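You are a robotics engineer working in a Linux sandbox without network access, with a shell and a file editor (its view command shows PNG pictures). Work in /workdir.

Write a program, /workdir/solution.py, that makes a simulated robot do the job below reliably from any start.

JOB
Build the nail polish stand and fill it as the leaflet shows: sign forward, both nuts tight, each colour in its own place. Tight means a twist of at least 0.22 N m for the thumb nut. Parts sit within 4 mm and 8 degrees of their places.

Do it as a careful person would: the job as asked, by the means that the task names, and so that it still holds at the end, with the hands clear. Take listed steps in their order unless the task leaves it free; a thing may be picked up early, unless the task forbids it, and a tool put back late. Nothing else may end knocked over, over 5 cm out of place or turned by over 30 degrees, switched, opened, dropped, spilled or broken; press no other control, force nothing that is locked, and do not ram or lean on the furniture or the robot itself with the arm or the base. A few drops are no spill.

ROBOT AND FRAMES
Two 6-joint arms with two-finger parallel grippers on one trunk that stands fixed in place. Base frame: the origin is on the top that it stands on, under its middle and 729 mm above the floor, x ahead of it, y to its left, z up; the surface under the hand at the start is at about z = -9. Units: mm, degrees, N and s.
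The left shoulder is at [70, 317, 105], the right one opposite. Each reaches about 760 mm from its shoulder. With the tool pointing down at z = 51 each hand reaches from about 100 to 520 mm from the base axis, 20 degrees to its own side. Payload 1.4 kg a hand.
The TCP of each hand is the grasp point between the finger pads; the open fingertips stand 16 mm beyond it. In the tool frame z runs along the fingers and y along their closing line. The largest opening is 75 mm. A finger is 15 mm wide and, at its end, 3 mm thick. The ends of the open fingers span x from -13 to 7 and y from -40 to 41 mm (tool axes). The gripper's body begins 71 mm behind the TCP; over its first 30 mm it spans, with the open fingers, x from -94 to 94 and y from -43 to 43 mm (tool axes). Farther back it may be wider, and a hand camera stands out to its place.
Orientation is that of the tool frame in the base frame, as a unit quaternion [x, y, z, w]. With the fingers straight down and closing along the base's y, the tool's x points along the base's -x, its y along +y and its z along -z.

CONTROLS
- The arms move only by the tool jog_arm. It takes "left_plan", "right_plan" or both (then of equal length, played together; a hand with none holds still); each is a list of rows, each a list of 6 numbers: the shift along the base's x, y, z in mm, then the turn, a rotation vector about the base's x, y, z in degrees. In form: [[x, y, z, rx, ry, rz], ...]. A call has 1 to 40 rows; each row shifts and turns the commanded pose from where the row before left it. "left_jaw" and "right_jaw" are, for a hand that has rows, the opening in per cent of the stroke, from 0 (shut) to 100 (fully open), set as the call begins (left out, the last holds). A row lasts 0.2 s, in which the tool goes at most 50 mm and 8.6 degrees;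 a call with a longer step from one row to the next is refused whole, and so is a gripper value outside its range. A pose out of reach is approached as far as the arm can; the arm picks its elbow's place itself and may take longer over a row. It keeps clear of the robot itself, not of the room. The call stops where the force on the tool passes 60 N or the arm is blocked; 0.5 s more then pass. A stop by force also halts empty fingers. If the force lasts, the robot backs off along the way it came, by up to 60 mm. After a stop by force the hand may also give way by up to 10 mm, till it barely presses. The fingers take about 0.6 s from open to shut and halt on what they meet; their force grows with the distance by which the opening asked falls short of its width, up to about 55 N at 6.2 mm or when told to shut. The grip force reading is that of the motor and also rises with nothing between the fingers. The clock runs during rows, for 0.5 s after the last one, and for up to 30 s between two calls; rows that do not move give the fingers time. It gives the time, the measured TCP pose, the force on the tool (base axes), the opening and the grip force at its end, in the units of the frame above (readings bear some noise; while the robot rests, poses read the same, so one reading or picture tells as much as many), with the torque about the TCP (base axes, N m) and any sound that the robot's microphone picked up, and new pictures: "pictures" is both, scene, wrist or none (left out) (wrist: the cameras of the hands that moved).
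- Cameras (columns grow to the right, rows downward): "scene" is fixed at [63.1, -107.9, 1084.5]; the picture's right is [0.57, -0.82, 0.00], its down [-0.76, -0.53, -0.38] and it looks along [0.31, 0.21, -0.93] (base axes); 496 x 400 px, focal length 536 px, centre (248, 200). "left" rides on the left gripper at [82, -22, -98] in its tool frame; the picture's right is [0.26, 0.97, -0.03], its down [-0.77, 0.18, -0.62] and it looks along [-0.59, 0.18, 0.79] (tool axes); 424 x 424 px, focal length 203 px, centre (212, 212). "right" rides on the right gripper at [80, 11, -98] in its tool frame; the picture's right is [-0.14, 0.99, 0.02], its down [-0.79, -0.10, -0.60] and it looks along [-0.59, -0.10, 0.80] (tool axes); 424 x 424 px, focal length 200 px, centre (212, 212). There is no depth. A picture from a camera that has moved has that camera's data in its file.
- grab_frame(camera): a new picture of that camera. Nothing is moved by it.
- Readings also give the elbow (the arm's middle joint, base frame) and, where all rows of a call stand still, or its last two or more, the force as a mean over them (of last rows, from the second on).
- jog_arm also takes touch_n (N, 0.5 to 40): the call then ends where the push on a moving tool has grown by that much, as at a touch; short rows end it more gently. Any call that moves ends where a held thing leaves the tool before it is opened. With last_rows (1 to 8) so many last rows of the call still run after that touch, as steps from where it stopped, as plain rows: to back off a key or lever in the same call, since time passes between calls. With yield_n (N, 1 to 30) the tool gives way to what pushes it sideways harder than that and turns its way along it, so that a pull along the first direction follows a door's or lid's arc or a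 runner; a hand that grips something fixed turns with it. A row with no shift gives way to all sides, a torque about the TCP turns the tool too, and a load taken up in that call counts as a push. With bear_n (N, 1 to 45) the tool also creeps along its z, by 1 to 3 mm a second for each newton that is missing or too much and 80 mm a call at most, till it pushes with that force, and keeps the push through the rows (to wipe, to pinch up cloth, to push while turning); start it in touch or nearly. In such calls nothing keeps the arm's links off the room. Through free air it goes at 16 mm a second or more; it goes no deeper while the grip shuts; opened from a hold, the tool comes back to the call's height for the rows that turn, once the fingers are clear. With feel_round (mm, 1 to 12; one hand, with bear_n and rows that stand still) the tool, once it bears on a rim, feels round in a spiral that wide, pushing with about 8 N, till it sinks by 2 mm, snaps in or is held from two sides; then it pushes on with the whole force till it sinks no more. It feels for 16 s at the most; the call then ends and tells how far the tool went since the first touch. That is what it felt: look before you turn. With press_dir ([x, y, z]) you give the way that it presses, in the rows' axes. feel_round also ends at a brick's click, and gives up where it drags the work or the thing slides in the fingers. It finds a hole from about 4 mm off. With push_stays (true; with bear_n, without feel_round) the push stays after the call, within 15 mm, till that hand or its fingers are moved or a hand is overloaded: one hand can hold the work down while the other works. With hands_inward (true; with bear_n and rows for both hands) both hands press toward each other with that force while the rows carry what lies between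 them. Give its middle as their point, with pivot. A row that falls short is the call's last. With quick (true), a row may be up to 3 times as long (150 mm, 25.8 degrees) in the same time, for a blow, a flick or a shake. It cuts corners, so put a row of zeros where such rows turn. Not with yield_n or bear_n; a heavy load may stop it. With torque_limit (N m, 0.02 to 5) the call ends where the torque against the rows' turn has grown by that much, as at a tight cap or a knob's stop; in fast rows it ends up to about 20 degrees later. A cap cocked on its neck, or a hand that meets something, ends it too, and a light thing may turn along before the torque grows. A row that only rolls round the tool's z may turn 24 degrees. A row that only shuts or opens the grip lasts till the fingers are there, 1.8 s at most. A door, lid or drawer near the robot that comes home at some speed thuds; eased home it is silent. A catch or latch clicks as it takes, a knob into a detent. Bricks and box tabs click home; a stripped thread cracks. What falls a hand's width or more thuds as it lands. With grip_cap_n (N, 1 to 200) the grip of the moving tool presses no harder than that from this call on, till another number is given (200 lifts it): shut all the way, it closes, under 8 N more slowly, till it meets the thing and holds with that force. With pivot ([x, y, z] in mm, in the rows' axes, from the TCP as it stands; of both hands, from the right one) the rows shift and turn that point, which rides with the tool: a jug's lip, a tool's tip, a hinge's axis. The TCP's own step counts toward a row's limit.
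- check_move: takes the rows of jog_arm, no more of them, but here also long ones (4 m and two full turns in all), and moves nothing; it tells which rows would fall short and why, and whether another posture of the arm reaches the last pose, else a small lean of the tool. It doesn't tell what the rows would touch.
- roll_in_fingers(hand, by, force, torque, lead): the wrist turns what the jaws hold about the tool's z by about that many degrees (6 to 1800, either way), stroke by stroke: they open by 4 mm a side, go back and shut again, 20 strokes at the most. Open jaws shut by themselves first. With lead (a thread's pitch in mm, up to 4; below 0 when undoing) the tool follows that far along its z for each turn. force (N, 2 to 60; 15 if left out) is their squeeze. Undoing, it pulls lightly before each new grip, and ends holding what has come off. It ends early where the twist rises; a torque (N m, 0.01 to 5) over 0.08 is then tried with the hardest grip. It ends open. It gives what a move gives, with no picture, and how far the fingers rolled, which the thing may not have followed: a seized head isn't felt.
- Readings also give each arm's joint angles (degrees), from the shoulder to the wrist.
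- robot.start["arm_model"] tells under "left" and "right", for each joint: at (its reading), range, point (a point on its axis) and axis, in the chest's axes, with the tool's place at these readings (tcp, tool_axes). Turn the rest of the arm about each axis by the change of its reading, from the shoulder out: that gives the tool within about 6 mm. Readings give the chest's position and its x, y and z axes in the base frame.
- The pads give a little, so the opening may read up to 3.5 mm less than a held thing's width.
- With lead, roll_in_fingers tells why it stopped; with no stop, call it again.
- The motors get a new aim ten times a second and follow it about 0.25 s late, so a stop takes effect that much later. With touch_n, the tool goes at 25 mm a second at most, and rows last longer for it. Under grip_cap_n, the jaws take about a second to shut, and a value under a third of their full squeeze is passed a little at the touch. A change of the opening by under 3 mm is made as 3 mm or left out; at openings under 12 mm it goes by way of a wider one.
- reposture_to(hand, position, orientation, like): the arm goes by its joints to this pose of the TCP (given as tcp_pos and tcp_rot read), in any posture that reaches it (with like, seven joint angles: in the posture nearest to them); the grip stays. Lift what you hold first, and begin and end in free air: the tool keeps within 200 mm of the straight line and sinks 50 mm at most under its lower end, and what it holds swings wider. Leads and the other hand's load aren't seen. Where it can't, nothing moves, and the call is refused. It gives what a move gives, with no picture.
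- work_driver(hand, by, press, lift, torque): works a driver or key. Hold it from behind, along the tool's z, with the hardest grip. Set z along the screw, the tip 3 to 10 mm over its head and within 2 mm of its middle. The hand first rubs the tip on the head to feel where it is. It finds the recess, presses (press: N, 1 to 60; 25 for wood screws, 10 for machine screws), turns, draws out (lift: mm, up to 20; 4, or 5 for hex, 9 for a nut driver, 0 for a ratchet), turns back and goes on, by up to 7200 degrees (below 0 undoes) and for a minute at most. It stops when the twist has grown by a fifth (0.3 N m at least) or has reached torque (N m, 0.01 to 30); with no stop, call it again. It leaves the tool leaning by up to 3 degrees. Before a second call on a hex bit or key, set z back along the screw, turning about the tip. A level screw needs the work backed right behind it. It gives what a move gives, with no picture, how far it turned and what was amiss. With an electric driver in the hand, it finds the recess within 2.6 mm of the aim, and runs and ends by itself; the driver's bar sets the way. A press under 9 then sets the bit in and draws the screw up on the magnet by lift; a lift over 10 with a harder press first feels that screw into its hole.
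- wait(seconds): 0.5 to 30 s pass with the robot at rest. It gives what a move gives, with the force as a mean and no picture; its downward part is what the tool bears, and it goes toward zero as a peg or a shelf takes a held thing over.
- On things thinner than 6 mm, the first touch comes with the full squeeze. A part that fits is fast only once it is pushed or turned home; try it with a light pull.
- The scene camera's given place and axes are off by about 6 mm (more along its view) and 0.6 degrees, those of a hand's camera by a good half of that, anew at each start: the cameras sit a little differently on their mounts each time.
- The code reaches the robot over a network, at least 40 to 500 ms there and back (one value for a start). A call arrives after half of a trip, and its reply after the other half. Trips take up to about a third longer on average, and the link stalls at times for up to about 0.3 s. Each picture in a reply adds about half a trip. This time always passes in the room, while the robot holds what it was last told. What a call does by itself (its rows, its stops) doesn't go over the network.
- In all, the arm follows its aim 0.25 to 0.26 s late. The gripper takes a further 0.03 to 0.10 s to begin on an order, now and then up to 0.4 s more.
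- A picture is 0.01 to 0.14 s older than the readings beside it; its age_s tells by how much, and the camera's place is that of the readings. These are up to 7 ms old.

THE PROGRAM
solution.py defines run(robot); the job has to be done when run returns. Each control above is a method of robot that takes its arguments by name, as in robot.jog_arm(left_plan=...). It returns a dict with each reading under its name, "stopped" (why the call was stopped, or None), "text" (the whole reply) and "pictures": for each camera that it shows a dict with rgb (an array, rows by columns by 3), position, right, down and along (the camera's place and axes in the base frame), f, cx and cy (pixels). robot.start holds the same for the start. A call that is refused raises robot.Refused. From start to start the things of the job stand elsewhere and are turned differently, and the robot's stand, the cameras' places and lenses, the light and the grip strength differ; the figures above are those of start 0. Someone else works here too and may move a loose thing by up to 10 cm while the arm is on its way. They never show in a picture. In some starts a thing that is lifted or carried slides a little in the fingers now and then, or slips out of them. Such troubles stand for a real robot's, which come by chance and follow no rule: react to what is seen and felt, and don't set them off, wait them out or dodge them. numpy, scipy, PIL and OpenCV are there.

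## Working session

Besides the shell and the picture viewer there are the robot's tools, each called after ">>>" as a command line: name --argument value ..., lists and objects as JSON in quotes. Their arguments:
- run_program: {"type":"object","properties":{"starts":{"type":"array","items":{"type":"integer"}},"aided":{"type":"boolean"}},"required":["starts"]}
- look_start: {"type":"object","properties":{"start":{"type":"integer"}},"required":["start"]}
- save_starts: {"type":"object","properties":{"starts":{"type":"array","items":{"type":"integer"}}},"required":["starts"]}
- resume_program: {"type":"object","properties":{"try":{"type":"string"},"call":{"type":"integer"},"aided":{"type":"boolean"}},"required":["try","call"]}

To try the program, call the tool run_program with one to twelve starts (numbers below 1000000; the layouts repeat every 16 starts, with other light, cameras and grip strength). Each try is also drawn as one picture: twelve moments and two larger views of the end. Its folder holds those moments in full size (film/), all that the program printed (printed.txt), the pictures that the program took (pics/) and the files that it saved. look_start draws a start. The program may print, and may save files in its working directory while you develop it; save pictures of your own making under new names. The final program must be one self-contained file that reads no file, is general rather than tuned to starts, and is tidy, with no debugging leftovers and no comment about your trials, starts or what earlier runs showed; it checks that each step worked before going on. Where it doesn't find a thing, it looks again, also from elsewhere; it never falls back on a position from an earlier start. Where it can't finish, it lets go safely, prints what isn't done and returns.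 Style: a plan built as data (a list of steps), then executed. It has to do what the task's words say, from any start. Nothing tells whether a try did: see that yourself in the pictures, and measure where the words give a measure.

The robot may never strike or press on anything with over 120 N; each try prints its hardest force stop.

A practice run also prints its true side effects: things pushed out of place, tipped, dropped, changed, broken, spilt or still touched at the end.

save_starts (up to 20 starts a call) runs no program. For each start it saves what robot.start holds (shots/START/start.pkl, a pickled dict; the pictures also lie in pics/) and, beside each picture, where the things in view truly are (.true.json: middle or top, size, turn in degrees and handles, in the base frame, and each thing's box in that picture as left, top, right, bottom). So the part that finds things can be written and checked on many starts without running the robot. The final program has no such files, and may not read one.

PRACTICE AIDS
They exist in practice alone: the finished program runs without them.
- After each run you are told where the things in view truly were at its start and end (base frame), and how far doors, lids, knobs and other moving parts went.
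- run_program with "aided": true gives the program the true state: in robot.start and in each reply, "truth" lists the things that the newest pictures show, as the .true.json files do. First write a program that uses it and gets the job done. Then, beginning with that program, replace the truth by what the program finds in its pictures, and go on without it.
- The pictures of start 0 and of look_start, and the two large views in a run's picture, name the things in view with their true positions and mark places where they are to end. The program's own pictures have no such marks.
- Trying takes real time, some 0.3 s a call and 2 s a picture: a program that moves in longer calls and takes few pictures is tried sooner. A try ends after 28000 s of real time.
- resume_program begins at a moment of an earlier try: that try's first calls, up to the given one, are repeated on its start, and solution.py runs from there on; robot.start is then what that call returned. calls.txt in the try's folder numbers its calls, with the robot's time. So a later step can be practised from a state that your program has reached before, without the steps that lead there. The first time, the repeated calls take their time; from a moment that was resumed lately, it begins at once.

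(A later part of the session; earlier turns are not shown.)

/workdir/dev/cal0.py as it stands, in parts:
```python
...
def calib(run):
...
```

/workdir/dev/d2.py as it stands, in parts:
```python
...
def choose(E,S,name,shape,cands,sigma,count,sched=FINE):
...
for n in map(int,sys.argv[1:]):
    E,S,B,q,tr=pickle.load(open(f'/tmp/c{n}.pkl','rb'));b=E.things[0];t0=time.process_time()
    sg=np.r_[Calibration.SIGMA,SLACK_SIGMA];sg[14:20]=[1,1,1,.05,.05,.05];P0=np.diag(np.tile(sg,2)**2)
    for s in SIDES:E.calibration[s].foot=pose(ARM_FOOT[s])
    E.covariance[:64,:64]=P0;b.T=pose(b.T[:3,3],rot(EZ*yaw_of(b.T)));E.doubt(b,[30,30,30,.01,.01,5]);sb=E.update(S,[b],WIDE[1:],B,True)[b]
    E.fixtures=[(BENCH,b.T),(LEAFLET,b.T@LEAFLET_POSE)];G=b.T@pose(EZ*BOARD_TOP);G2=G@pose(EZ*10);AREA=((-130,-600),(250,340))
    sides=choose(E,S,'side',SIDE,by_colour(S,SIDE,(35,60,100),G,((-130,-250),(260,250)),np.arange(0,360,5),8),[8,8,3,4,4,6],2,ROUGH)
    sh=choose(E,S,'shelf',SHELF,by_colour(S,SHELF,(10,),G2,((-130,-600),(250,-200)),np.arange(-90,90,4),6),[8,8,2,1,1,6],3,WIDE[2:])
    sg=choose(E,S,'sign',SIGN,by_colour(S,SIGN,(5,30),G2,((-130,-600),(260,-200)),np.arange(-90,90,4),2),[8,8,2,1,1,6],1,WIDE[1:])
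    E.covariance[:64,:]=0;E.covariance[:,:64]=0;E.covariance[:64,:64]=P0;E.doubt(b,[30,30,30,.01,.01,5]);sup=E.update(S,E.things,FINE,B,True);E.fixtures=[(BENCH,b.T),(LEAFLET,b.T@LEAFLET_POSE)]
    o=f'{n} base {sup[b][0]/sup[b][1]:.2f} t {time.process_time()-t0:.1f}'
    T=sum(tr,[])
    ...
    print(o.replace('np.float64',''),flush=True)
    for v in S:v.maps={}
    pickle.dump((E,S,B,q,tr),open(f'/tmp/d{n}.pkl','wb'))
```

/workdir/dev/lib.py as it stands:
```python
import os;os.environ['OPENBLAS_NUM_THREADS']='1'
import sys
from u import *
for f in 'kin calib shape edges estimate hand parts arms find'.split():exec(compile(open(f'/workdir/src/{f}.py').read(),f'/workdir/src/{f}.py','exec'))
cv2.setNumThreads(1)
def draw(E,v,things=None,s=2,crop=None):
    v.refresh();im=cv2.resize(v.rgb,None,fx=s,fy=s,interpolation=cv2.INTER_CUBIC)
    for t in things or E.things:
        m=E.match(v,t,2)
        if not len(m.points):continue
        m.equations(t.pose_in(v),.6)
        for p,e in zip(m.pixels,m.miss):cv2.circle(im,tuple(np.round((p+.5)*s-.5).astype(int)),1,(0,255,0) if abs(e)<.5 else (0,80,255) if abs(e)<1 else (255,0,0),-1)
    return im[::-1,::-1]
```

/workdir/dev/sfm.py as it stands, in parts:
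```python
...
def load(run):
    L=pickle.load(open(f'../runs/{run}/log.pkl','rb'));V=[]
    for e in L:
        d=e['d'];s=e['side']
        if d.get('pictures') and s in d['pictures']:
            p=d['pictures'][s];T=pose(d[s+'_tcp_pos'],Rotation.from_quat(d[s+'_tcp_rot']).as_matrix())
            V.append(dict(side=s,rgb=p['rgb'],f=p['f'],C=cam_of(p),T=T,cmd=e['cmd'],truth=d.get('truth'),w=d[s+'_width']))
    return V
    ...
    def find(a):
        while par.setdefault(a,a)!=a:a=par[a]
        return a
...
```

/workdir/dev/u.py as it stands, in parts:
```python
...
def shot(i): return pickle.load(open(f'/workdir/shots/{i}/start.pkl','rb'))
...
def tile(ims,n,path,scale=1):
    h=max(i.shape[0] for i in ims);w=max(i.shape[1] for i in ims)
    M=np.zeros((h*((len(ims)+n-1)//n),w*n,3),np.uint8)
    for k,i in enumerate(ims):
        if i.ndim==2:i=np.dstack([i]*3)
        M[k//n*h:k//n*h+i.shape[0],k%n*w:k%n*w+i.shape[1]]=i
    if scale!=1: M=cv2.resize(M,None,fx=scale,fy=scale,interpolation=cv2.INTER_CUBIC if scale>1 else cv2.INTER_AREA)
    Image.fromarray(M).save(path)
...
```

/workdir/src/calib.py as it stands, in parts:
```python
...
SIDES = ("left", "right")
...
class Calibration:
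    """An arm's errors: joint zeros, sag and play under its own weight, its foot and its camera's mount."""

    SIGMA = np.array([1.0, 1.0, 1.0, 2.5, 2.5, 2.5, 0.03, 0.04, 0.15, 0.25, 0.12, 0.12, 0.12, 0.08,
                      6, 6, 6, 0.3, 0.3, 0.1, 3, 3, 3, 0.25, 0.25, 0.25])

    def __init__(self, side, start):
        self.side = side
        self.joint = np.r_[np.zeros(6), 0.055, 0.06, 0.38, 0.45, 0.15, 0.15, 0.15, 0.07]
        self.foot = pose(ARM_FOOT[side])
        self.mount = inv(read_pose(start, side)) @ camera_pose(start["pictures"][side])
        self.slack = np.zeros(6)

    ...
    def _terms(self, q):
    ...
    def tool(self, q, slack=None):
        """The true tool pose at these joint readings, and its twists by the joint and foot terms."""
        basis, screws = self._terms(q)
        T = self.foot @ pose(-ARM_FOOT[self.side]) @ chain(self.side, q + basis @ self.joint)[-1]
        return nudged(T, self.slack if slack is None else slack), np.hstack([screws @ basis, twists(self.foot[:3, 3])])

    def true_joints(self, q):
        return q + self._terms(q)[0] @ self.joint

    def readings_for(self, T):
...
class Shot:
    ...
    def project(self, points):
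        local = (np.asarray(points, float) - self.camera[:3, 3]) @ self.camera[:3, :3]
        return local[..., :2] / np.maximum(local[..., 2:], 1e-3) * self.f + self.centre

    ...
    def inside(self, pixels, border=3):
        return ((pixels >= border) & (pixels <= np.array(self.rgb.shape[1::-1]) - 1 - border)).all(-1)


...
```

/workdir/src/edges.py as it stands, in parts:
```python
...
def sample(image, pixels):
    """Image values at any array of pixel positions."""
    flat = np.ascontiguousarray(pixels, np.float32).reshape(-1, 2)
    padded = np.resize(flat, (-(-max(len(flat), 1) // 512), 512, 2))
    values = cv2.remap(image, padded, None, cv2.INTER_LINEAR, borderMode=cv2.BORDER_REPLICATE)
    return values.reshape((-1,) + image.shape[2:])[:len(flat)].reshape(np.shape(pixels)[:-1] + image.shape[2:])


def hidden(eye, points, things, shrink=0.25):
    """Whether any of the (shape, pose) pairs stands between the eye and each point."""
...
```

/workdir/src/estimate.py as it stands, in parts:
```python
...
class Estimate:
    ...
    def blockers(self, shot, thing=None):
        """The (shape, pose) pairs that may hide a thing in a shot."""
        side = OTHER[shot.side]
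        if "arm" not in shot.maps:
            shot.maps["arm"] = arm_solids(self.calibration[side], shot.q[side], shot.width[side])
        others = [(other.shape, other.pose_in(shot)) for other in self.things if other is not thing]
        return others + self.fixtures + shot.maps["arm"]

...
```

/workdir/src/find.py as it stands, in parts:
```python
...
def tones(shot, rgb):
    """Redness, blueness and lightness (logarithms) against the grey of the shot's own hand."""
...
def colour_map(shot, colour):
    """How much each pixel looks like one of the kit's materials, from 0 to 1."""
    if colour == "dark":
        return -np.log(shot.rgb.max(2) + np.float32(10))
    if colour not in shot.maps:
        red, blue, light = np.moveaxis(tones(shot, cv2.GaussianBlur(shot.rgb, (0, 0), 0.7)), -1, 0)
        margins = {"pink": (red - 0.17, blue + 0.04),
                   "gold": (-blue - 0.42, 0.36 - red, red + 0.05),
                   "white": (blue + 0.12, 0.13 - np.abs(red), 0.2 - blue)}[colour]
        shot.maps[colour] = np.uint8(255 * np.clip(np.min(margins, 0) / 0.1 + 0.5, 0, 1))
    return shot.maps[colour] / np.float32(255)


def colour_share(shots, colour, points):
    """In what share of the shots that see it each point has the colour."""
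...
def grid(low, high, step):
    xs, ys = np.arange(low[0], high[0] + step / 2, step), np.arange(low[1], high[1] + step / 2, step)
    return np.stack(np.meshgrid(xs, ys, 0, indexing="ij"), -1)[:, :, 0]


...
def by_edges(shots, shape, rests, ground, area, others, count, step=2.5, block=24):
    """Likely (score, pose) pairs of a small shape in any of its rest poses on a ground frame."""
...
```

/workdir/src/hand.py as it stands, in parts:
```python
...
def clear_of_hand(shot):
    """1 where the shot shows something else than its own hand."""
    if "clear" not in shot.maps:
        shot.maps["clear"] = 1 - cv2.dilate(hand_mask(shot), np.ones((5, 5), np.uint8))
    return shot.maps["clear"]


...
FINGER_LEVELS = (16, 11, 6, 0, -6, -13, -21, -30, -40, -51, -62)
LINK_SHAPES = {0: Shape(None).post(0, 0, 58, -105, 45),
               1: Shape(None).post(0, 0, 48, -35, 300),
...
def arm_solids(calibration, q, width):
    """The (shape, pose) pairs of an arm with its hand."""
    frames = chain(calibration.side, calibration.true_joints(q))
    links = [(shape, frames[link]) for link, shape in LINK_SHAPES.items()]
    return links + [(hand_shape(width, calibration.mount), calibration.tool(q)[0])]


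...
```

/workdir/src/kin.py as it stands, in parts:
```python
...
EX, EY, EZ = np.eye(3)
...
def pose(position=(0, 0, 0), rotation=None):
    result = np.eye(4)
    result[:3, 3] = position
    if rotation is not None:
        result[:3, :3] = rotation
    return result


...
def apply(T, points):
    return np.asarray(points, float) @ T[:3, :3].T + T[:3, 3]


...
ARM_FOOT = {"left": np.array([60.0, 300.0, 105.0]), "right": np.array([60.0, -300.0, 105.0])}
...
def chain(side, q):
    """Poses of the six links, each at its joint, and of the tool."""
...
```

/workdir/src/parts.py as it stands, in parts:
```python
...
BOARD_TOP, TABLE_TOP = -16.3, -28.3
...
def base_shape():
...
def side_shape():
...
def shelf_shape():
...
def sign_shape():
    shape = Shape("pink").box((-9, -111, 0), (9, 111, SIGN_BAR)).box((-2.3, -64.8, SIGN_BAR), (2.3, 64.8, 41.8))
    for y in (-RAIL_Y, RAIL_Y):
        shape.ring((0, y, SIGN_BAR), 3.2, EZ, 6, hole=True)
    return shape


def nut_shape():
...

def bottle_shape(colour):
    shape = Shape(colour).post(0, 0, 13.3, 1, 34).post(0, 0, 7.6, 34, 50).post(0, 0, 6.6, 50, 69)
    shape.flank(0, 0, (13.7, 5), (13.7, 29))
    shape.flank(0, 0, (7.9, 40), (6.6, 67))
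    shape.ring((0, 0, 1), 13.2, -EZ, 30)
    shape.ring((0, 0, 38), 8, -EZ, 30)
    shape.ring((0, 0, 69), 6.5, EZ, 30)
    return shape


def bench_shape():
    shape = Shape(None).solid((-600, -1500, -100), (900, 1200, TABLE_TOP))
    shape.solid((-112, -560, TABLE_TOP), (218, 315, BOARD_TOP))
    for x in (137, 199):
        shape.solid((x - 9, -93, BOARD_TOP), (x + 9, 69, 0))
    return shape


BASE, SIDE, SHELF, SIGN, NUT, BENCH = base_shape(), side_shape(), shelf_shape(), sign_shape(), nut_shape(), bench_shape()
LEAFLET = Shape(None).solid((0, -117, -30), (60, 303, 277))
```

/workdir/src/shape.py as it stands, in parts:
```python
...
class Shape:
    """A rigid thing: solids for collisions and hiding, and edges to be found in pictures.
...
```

```bash
cd /workdir/dev; sed -i 's/;b=E.things\[0\];t0/;b=E.things[0];E.fixtures=[];t0/' d2.py; (python3 d2.py $(seq 96 103) & python3 d2.py $(seq 104 111); wait) 2>&1 | sed 's/\. / /g; s/\.\]/]/g; s/  */ /g'
```

```text
104 base 0.98 t 4.7
 side ((0.86), 0.49, 1) 0.89 [-4 4 -2] tilt [0.1 0.4]
 side ((0.83), 0.51, 0) 0.88 [-4 5 -3] tilt [0 0.4] | [ 1 4 -3] | [ 1 3 -3]
 shelf ((0.55), 0.51, 2) 0.61 [ 2 9 -2] tilt [0 0] | [ 1 4 -3]
96 base 0.97 t 5.0
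 side ((0.87), 0.43, 1) 0.89 [-4 -2 -6] tilt [0.1 0.7]
 side ((0.84), 0.49, 0) 0.87 [-4 -1 -6] tilt [0 0.8] | [-3 -2 -6] | [-4 -3 -5] | [-4 -3 -4] | [-3 -7 -7]
105 base 0.97 t 5.0
 side ((0.87), 0.49, 1) 0.91 [-1 -3 -1] tilt [0.2 0.3]
 side ((0.84), 0.5, 0) 0.90 [-0 -4 -1] tilt [ 0.2 -2.8] | [-4 -3 -1] | [-4 -4 -2] | [-4 -4 -2] | [-4 -5 -1]
97 base 0.95 t 4.9
 side ((0.87), 0.41, 2) 0.89 [ 2 10 -1] tilt [-0 0.1]
 side ((0.83), 0.47, 0) 0.85 [ 2 11 -2] tilt [-0 0.3] | [ 9 6 -0] | [10 8 -1]
 shelf ((0.14), 0.6, 2) 0.18 [117 138 -3] tilt [2.8 0 ] | [ 9 11 -2]
106 base 0.98 t 4.7
 side ((0.87), 0.41, 1) 0.91 [ 1 -3 -4] tilt [0.1 0.2]
 side ((0.82), 0.44, 0) 0.87 [ 2 -3 -4] tilt [-0 0.5] | [ 1 -3 -4] | [-0 -4 -3] | [-0 -3 -4] | [ 1 -4 -4]
98 base 0.91 t 4.8
 side ((0.82), 0.46, 1) 0.86 [-5 2 -0] tilt [0.2 0.2]
 side ((0.73), 0.51, 0) 0.79 [-5 2 -1] tilt [0.1 0.4] | [-5 1 -0] | [-5 1 -1]
 shelf ((0.18), 0.65, 1) 0.15 [110 140 -3] tilt [2 0.4] | [-5 2 -1]
107 base 0.91 t 4.8
 side ((0.85), 0.49, 1) 0.87 [ 3 3 -0] tilt [0.1 0.1]
 side ((0.85), 0.5, 0) 0.89 [ 3 4 -1] tilt [-0.1 0.3] | [ 7 0 -1] | [ 8 2 -1] | [ 8 1 -1] | [ 7 2 -1]
99 base 0.91 t 4.7
 side ((0.82), 0.44, 1) 0.85 [ 5 12 -3] tilt [0.1 0.1]
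 side ((0.8), 0.48, 0) 0.83 [ 5 14 -3] tilt [0.1 0.2] | [20 9 -4]
 shelf ((0.19), 0.58, 1) 0.15 [ 95 148 -4] tilt [-0.1 0.2]
 shelf ((0.15), 0.49, 5) 0.18 [ 31 -125 -4] tilt [ 0.4 -0.5] | [18 16 -4]
108 base 0.98 t 4.7
 side ((0.9), 0.43, 1) 0.93 [11 4 -1] tilt [ 0 -0.2]
 side ((0.85), 0.51, 0) 0.90 [11 5 -2] tilt [ 0.1 -0.1] | [16 3 -1] | [15 2 -1]
 shelf ((0.21), 0.63, 1) 0.17 [104 108 -2] tilt [0.9 0.1] | [15 4 -2]
100 base 0.94 t 4.8
 side ((0.86), 0.43, 1) 0.89 [-4 3 -0] tilt [0.1 0.3]
 side ((0.79), 0.48, 0) 0.85 [-4 3 -0] tilt [-0.3 0.4] | [-3 1 0] | [-3 2 -0]
 shelf ((0.22), 0.67, 0) 0.22 [103 107 -2] tilt [ 0.3 -0.6] | [-2 2 0]
109 base 0.97 t 5.0
 side ((0.84), 0.49, 1) 0.87 [ 9 -13 -2] tilt [0.1 0.2]
 side ((0.85), 0.5, 0) 0.89 [ 10 -16 -3] tilt [0.2 0.3] | [ -9 -15 -4] | [ -9 -12 -3]
 shelf ((0.26), 0.6, 3) 0.27 [ 70 144 -6] tilt [ 2.7 -0.7] | [ -8 -26 -3]
101 base 0.97 t 4.9
 side ((0.87), 0.48, 1) 0.89 [ 6 -4 -2] tilt [-0.1 0 ]
 side ((0.86), 0.5, 0) 0.91 [ 6 -4 -3] tilt [-0.1 0.2] | [ 4 -3 -2] | [ 4 -4 -2] | [ 4 -4 -2] | [ 4 -5 -2]
102 base 0.87 t 4.9
 side ((0.73), 0.49, 0) 0.83 [ 1 6 -3] tilt [-0 3.2]
 side ((0.54), 0.47, 1) 0.64 [-3 4 -1] tilt [0 0.8] | [ 8 3 -2] | [ 8 4 -2]
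 shelf ((0.23), 0.71, 0) 0.21 [ 88 156 -6] tilt [ 2.2 -1 ] | [ 7 6 -3]
110 base 0.96 t 5.2
 side ((0.81), 0.46, 1) 0.86 [10 11 -6] tilt [0.1 0.3]
 side ((0.77), 0.49, 0) 0.80 [10 13 -7] tilt [0.2 0.4] | [21 11 -8] | [21 13 -8] | [21 10 -8] | [21 15 -8]
103 base 0.95 t 4.8
 side ((0.86), 0.46, 1) 0.89 [-11 9 -2] tilt [0.2 0.3]
 side ((0.78), 0.5, 0) 0.82 [-11 10 -3] tilt [0.1 0.4] | [ 0 7 -3] | [ 1 5 -3] | [ 0 4 -2] | [ 0 10 -3]
111 base 0.95 t 4.8
 side ((0.87), 0.5, 0) 0.89 [ -3 -15 0] tilt [0.2 0 ]
 side ((0.87), 0.48, 1) 0.91 [ -4 -17 -1] tilt [0 0.3] | [-18 -10 -1] | [-19 -13 -1] | [-17 -8 -0] | [-19 -14 -1]
```

```bash
cd /workdir/dev; sed -i 's/6, 6, 6, 0.3, 0.3, 0.1, 3/10, 10, 10, 0.3, 0.3, 0.1, 3/' ../src/calib.py; cat > m9.py <<'E'
from lib import *
ims=[]
for n in range(96,112):
    E,S,B,q,tr=pickle.load(open(f'/tmp/d{n}.pkl','rb'));b=E.things[0];o=str(n)
    sh=[t for t in E.things if t.name=='shelf'][0];sd=E.things[1]
    for side in SIDES:
      o+=' |'
      for P in (apply(b.T,[(x,y,0) for x in(-40,0,40) for y in(-50,0,50)]),apply(b.T,[(x,y,-16) for x in(-80,0,100) for y in(-160,-280,150)]),apply(b.T,[(x,y,15.6) for x in(-40,0,40) for y in(-106,-94,94,106)]),apply(sd.T,[(x,y,40) for x in(0,30,50) for y in(-3.3,3.3)]),apply(sh.T,[(x,y,11) for x in(-15,15) for y in(-45,0,45)]),apply(b.T,[(x,y,-28) for x in(-140,250) for y in(-200,-300)])):
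        t=[]
        for v in S:
            if v.side!=side:continue
            px=v.project(P);k=v.inside(px)&(sample(clear_of_hand(v),px)>0)&~hidden(v.camera[:3,3],P,E.blockers(v));t+=list(tones(v,sample(v.rgb,px[k])))
        o+=' (%3d%4d%4d)'%tuple(np.median(t,0)*100) if t else ' (           )'
    print(o)
    if n in(97,99,104,106):
        P=apply(b.T,grid((-170,-640),(290,420),2)+EZ*-16);acc=0;w=1e-6
        for v in S:
            px=v.project(P);k=(v.inside(px)*sample(clear_of_hand(v),px)*(v.camera[2,3]/np.linalg.norm(P-v.camera[:3,3],axis=-1))**8)[...,None];acc=acc+k*sample(v.rgb,px);w=w+k
        im=(acc/w).astype(np.uint8);im[85-50::50,::4]=(0,255,255);im[::4,20::50]=(0,255,255)
        ims+=[im[::-1,::-1]]+[(255*colour_share(S,c,P+EZ*z)).astype(np.uint8)[::-1,::-1] for c,z in(('white',20),('gold',10))]
tile(ims,3,'../v/a.png')
E
python3 m9.py
```

```text
96 | (  0  -1 103) (  4 -14  72) ( 13 -54  92) ( 23   6  89) (  0   0 124) ( -3   1  91) | (  0   0 132) (  4 -14 108) (  9 -30 123) ( 28  10 100) ( -1   1 134) ( -5   2  98)
97 | ( -1   1 102) (  4 -12  71) (  9 -32  95) ( 22  12  92) ( -1   2 111) ( -4   2  87) | ( -1   2 113) (  3 -13  93) ( 10 -50  94) ( 26  15  99) ( -2   3 117) ( -4   2  79)
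98 | (  1  -3 118) (  8 -17  83) ( 15 -62 111) ( 31   6 102) (           ) ( -2  -2 103) | ( -1   0 123) (  5 -12 105) ( 11 -33 119) ( 26   9  96) (  0   0 121) ( -3   0  86)
99 | (  0   1 111) (  7 -10  76) ( 10 -62 100) ( 25   8  93) ( -1   4 124) ( -3   4 102) | ( -2   2 120) (  4 -10  97) (  8 -47 102) ( 27   7  95) ( -2   3 122) ( -2   6 103)
100 | (  1   0 112) (  4 -17  82) (  9 -44 107) ( 27   6  90) (  0   0 126) ( -2   4  97) | (  0   0 113) (  5 -15  85) ( 11 -39  96) ( 30   8  87) (  0   0 120) ( -4   7  81)
101 | ( -1   1 122) (  6 -20  86) ( 11 -52 113) ( 29   9  98) (           ) ( -5   3 106) | ( -2   1 121) (  5 -17  99) ( 14 -43 103) ( 31  11  98) ( -1   1 123) ( -6   4  96)
102 | (  0  -1 106) (  6 -10  93) ( 11 -51  85) ( 31   9  85) (           ) (  0   0 106) | (  0   0 120) (  7 -11 108) (  8 -41 111) ( 44  13  89) (  0   0 128) ( -1   1  78)
103 | (  2  -1 110) (  7 -18  88) ( 10 -49 107) ( 28   6 100) (  3   0 131) (  0   2 117) | (  0   0 116) (  6 -15 113) ( 10 -41 100) ( 29   8 100) (  1  -1 132) ( -2   4 115)
104 | (  1   0 105) (  8 -17  78) ( 15 -55  97) ( 32  10  86) (  4  -2 116) ( -1   1  91) | ( -1   1 126) (  6 -13 111) ( 13 -39 110) ( 32  12 103) ( -1   1 133) ( -4   2 100)
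105 | (  3  -1 116) (  8 -11  74) ( 13 -55 110) ( 33  12  98) (  3   0 129) (  0   0 100) | (  0  -1 129) (  4 -15 108) (  9 -40 116) ( 35  10  99) ( -1  -1 125) ( -4   0 102)
106 | (  0   1 105) (  8 -17  71) ( 16 -65  99) ( 31  11  96) ( -2   3 131) (  0   4  94) | ( -4   0 114) (  2 -17  98) (  8 -51  96) ( 34   5  99) ( -3   2 139) ( -6   4  93)
107 | (  0   0 114) (  6 -18  95) ( 11 -51 103) ( 30   8  95) (  0   1 140) ( -2   1 112) | ( -2  -1 117) (  3 -19 110) (  8 -48 103) ( 31   3 103) (  0   0 130) ( -6   1 112)
108 | (  1  -2 104) (  4 -12  84) ( 11 -46  91) ( 23   7  82) (  0  -2 117) (  0   1 102) | (  1  -3 104) (  5 -12 100) (  9 -34 103) ( 24   5  84) (  0  -2 125) ( -1   4  98)
109 | (  2   0 103) (  7 -14 100) ( 13 -73  91) ( 30   8  90) (  1   0 122) ( -3   2  96) | (  0   0 127) (  6 -16 114) ( 10 -42 116) ( 33   7 102) (  0   0 129) ( -7   3 104)
110 | (  0   1  99) (  5 -16  80) ( 11 -53  81) ( 26   7  82) (  0   3 116) ( -2   4 114) | ( -2   3 129) (  2 -14 112) (  8 -31 122) ( 31  12  99) ( -3   4 138) ( -6   5 128)
111 | (  0   1 123) (  6 -16  92) ( 12 -58 119) ( 30  12 107) ( -1   3 134) ( -2   3 118) | ( -3   1 125) (  3 -16 102) (  8 -51 117) ( 25   3 108) ( -4   3 138) ( -5   6 111)
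```

View /workdir/v/a.png

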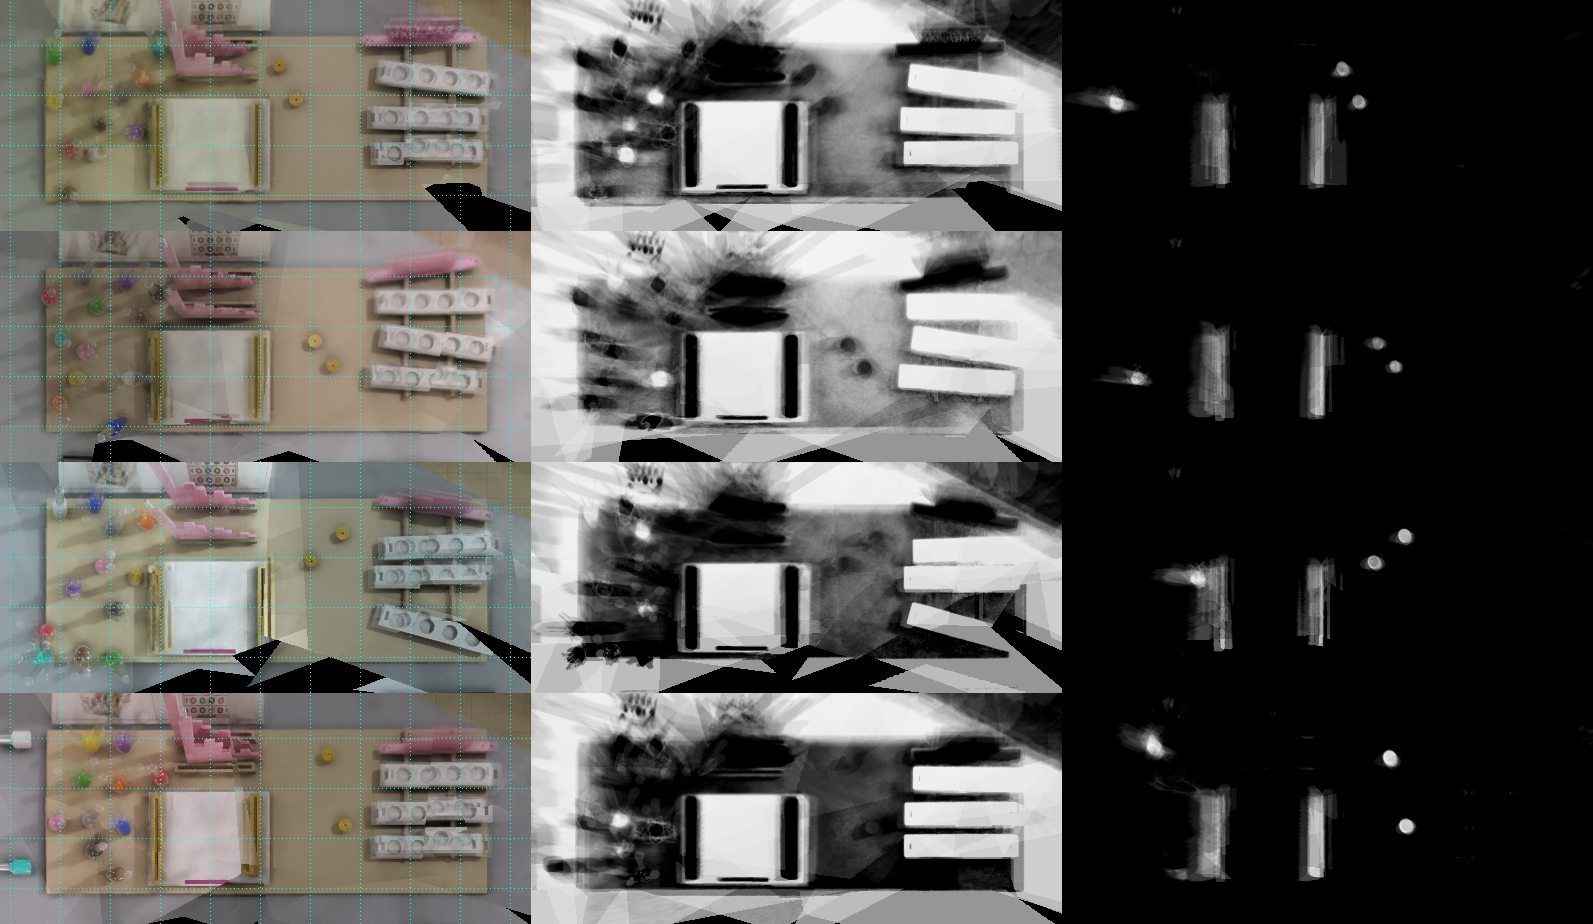

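```bash
cd /workdir
python3 - <<'E'
s=open('/workdir/src/find.py').read()
a=s.index('        margins = {');b=s.index('    return shot.maps[colour] /')
s=s[:a]+'''        margins = {"pink": (10 * (red - 0.15), 12 * (blue + 0.03)),
                   "gold": (-10 * (blue + 0.29), 10 * (0.3 - red), 10 * (red + 0.05)),
                   "white": (16 * (blue + 0.06), 12 * (0.12 - np.abs(red)), 10 * (0.18 - blue))}[colour]
        shot.maps[colour] = np.uint8(255 * np.clip(np.min(margins, 0) + 0.5, 0, 1))
'''+s[b:]
s=s.replace("red, blue, light = np.moveaxis","red, blue, _ = np.moveaxis")
open('/workdir/src/find.py','w').write(s)
s=open('/workdir/src/parts.py').read()
s=s.replace("(-112, -560, TABLE_TOP), (218, 315,","(-112, -553, TABLE_TOP), (218, 327,").replace("def bottle_shape(colour)","def bottle_shape()").replace("Shape(colour)","Shape(None)")
s=s.replace("BASE, SIDE, SHELF, SIGN, NUT, BENCH = base_shape(), side_shape(), shelf_shape(), sign_shape(), nut_shape(), bench_shape()","BASE, SIDE, SHELF, SIGN = base_shape(), side_shape(), shelf_shape(), sign_shape()\nNUT, BOTTLE, BENCH = nut_shape(), bottle_shape(), bench_shape()")
open('/workdir/src/parts.py','w').write(s)
s=open('/workdir/src/hand.py').read()
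s=s.replace("frames = chain(calibration.side, calibration.true_joints(q))\n    links","frames = calibration.frames(q)\n    links").replace("calibration.mount), calibration.tool(q)[0])]","calibration.mount), frames[-1])]")
open('/workdir/src/hand.py','w').write(s)
s=open('/workdir/src/calib.py').read()
s=s.replace('''    def true_joints(self, q):
        return q + self._terms(q)[0] @ self.joint
''','''    def frames(self, q):
        """The true poses of the links and of the tool."""
        true = q + self._terms(q)[0] @ self.joint
        return self.foot @ pose(-ARM_FOOT[self.side]) @ np.array(chain(self.side, true))
''')
open('/workdir/src/calib.py','w').write(s)
s=open('/workdir/dev/d2.py').read()
s=s.replace("sg[14:20]=[1,1,1,.05,.05,.05];","").replace("    for s in SIDES:E.calibration[s].foot=pose(ARM_FOOT[s])\n","").replace("4),6),[8","4),8),[8")
a=s.index("    o=f'{n} base");b=s.index("    for v in S:v.maps")
s=s[:a]+'''    G=b.T@pose(EZ*BOARD_TOP);t1=time.process_time()
    oth=[(t.shape,t.T) for t in E.things]+E.fixtures
    nuts=choose(E,S,'nut',NUT,by_edges(S,NUT,[pose()],G,((-112,-340),(218,-110)),oth,4),[4,4,1,.5,.5,.1],3)
    bo=choose(E,S,'bottle',BOTTLE,by_edges(S,BOTTLE,[pose()],G,((-112,60),(218,330)),oth,20),[4,4,1,.5,.5,.1],13)
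    f=lambda ts:' '.join('%d/%d'%(t.sc[0]*100,t.sc[1]*100) for t in ts)
    print(n,'t %.1f %.1f'%(t1-t0,time.process_time()-t1),' '.join('%d'%(100*a/c) for a,c in sup.values()),'| nuts',f(nuts),'| bo',f(bo),flush=True)
'''+s[b:]
open('/workdir/dev/d2.py','w').write(s)
E
cd dev; (python3 d2.py $(seq 96 103) & python3 d2.py $(seq 104 111); wait) 2>&1
```

```text
104 t 4.8 6.3 97 89 87 98 95 50 90 | nuts 86/52 85/54 44/28 | bo 74/36 74/33 73/36 73/33 72/35 71/39 70/34 70/38 70/33 66/35 65/28 62/28 43/19
96 t 5.0 6.5 97 89 86 98 99 98 85 | nuts 89/55 84/52 40/47 | bo 85/31 82/42 81/40 81/45 80/46 79/38 79/43 76/44 74/39 76/44 73/36 72/38 45/22
105 t 5.2 7.8 97 91 89 99 98 98 90 | nuts 87/54 85/53 44/42 | bo 82/39 82/46 78/43 78/37 78/33 75/39 75/40 73/52 72/31 71/32 70/40 41/17 40/16
97 t 5.0 8.0 95 89 83 98 98 97 91 | nuts 87/52 86/50 35/28 | bo 76/41 76/44 75/41 74/28 73/35 71/32 73/30 70/35 70/46 70/32 65/34 62/32 37/18
106 t 4.9 7.3 98 90 87 99 99 99 92 | nuts 89/64 89/62 41/22 | bo 81/44 76/27 75/45 75/45 75/40 74/38 73/41 73/30 72/32 72/35 56/24 39/27 38/19
98 t 5.0 7.6 91 85 78 98 96 99 91 | nuts 87/59 81/51 34/30 | bo 73/39 66/35 65/35 64/38 63/28 62/31 62/27 61/35 60/31 60/26 56/36 53/35 36/18
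99 t 4.8 6.5 91 85 82 97 97 98 81 | nuts 85/47 84/52 35/33 | bo 80/45 79/38 74/33 73/38 72/40 71/42 71/38 71/28 70/38 69/33 68/38 66/24 34/18
107 t 4.7 7.4 91 86 89 97 96 96 91 | nuts 87/60 85/51 25/31 | bo 66/34 66/36 64/37 63/45 63/28 61/37 59/33 56/40 56/22 56/38 56/42 54/23 28/18
108 t 4.7 7.7 98 92 89 98 97 99 88 | nuts 87/55 86/56 49/26 | bo 80/36 79/26 79/39 77/39 79/33 77/43 77/45 76/37 77/26 76/43 75/33 72/28 48/18
100 t 4.7 8.2 93 88 85 97 97 96 89 | nuts 87/47 81/50 37/20 | bo 70/28 69/43 68/31 67/35 66/38 65/24 63/41 63/18 61/31 59/41 57/27 56/24 37/16
109 t 5.2 6.4 96 86 88 98 98 96 87 | nuts 89/59 86/54 42/28 | bo 80/34 79/44 76/39 74/33 73/28 72/35 71/31 69/33 66/33 64/32 62/31 44/25 41/17
101 t 4.9 8.2 96 88 89 99 99 97 91 | nuts 88/56 87/50 37/34 | bo 76/34 75/41 75/23 74/44 74/37 73/28 71/35 70/48 70/33 69/36 70/33 67/42 44/18
110 t 5.2 6.2 96 85 79 98 98 98 88 | nuts 87/51 84/54 28/38 | bo 74/41 71/42 70/33 68/38 68/31 65/38 64/36 62/27 61/26 59/31 55/28 56/28 37/17
102 t 4.9 6.3 94 83 85 98 99 99 90 | nuts 85/60 84/52 38/24 | bo 76/36 70/33 70/34 70/27 70/40 69/35 67/37 67/32 67/34 66/33 66/31 64/39 39/18
111 t 4.8 8.5 95 89 90 97 98 99 90 | nuts 88/57 86/57 45/26 | bo 77/38 76/43 75/34 74/30 74/35 73/36 72/40 68/41 67/41 66/40 67/33 66/28 38/18
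103 t 5.0 8.3 95 89 73 99 97 98 88 | nuts 86/51 85/51 34/28 | bo 80/47 72/36 73/32 72/39 71/30 71/32 70/39 72/34 70/38 68/27 66/42 66/34 32/15
```

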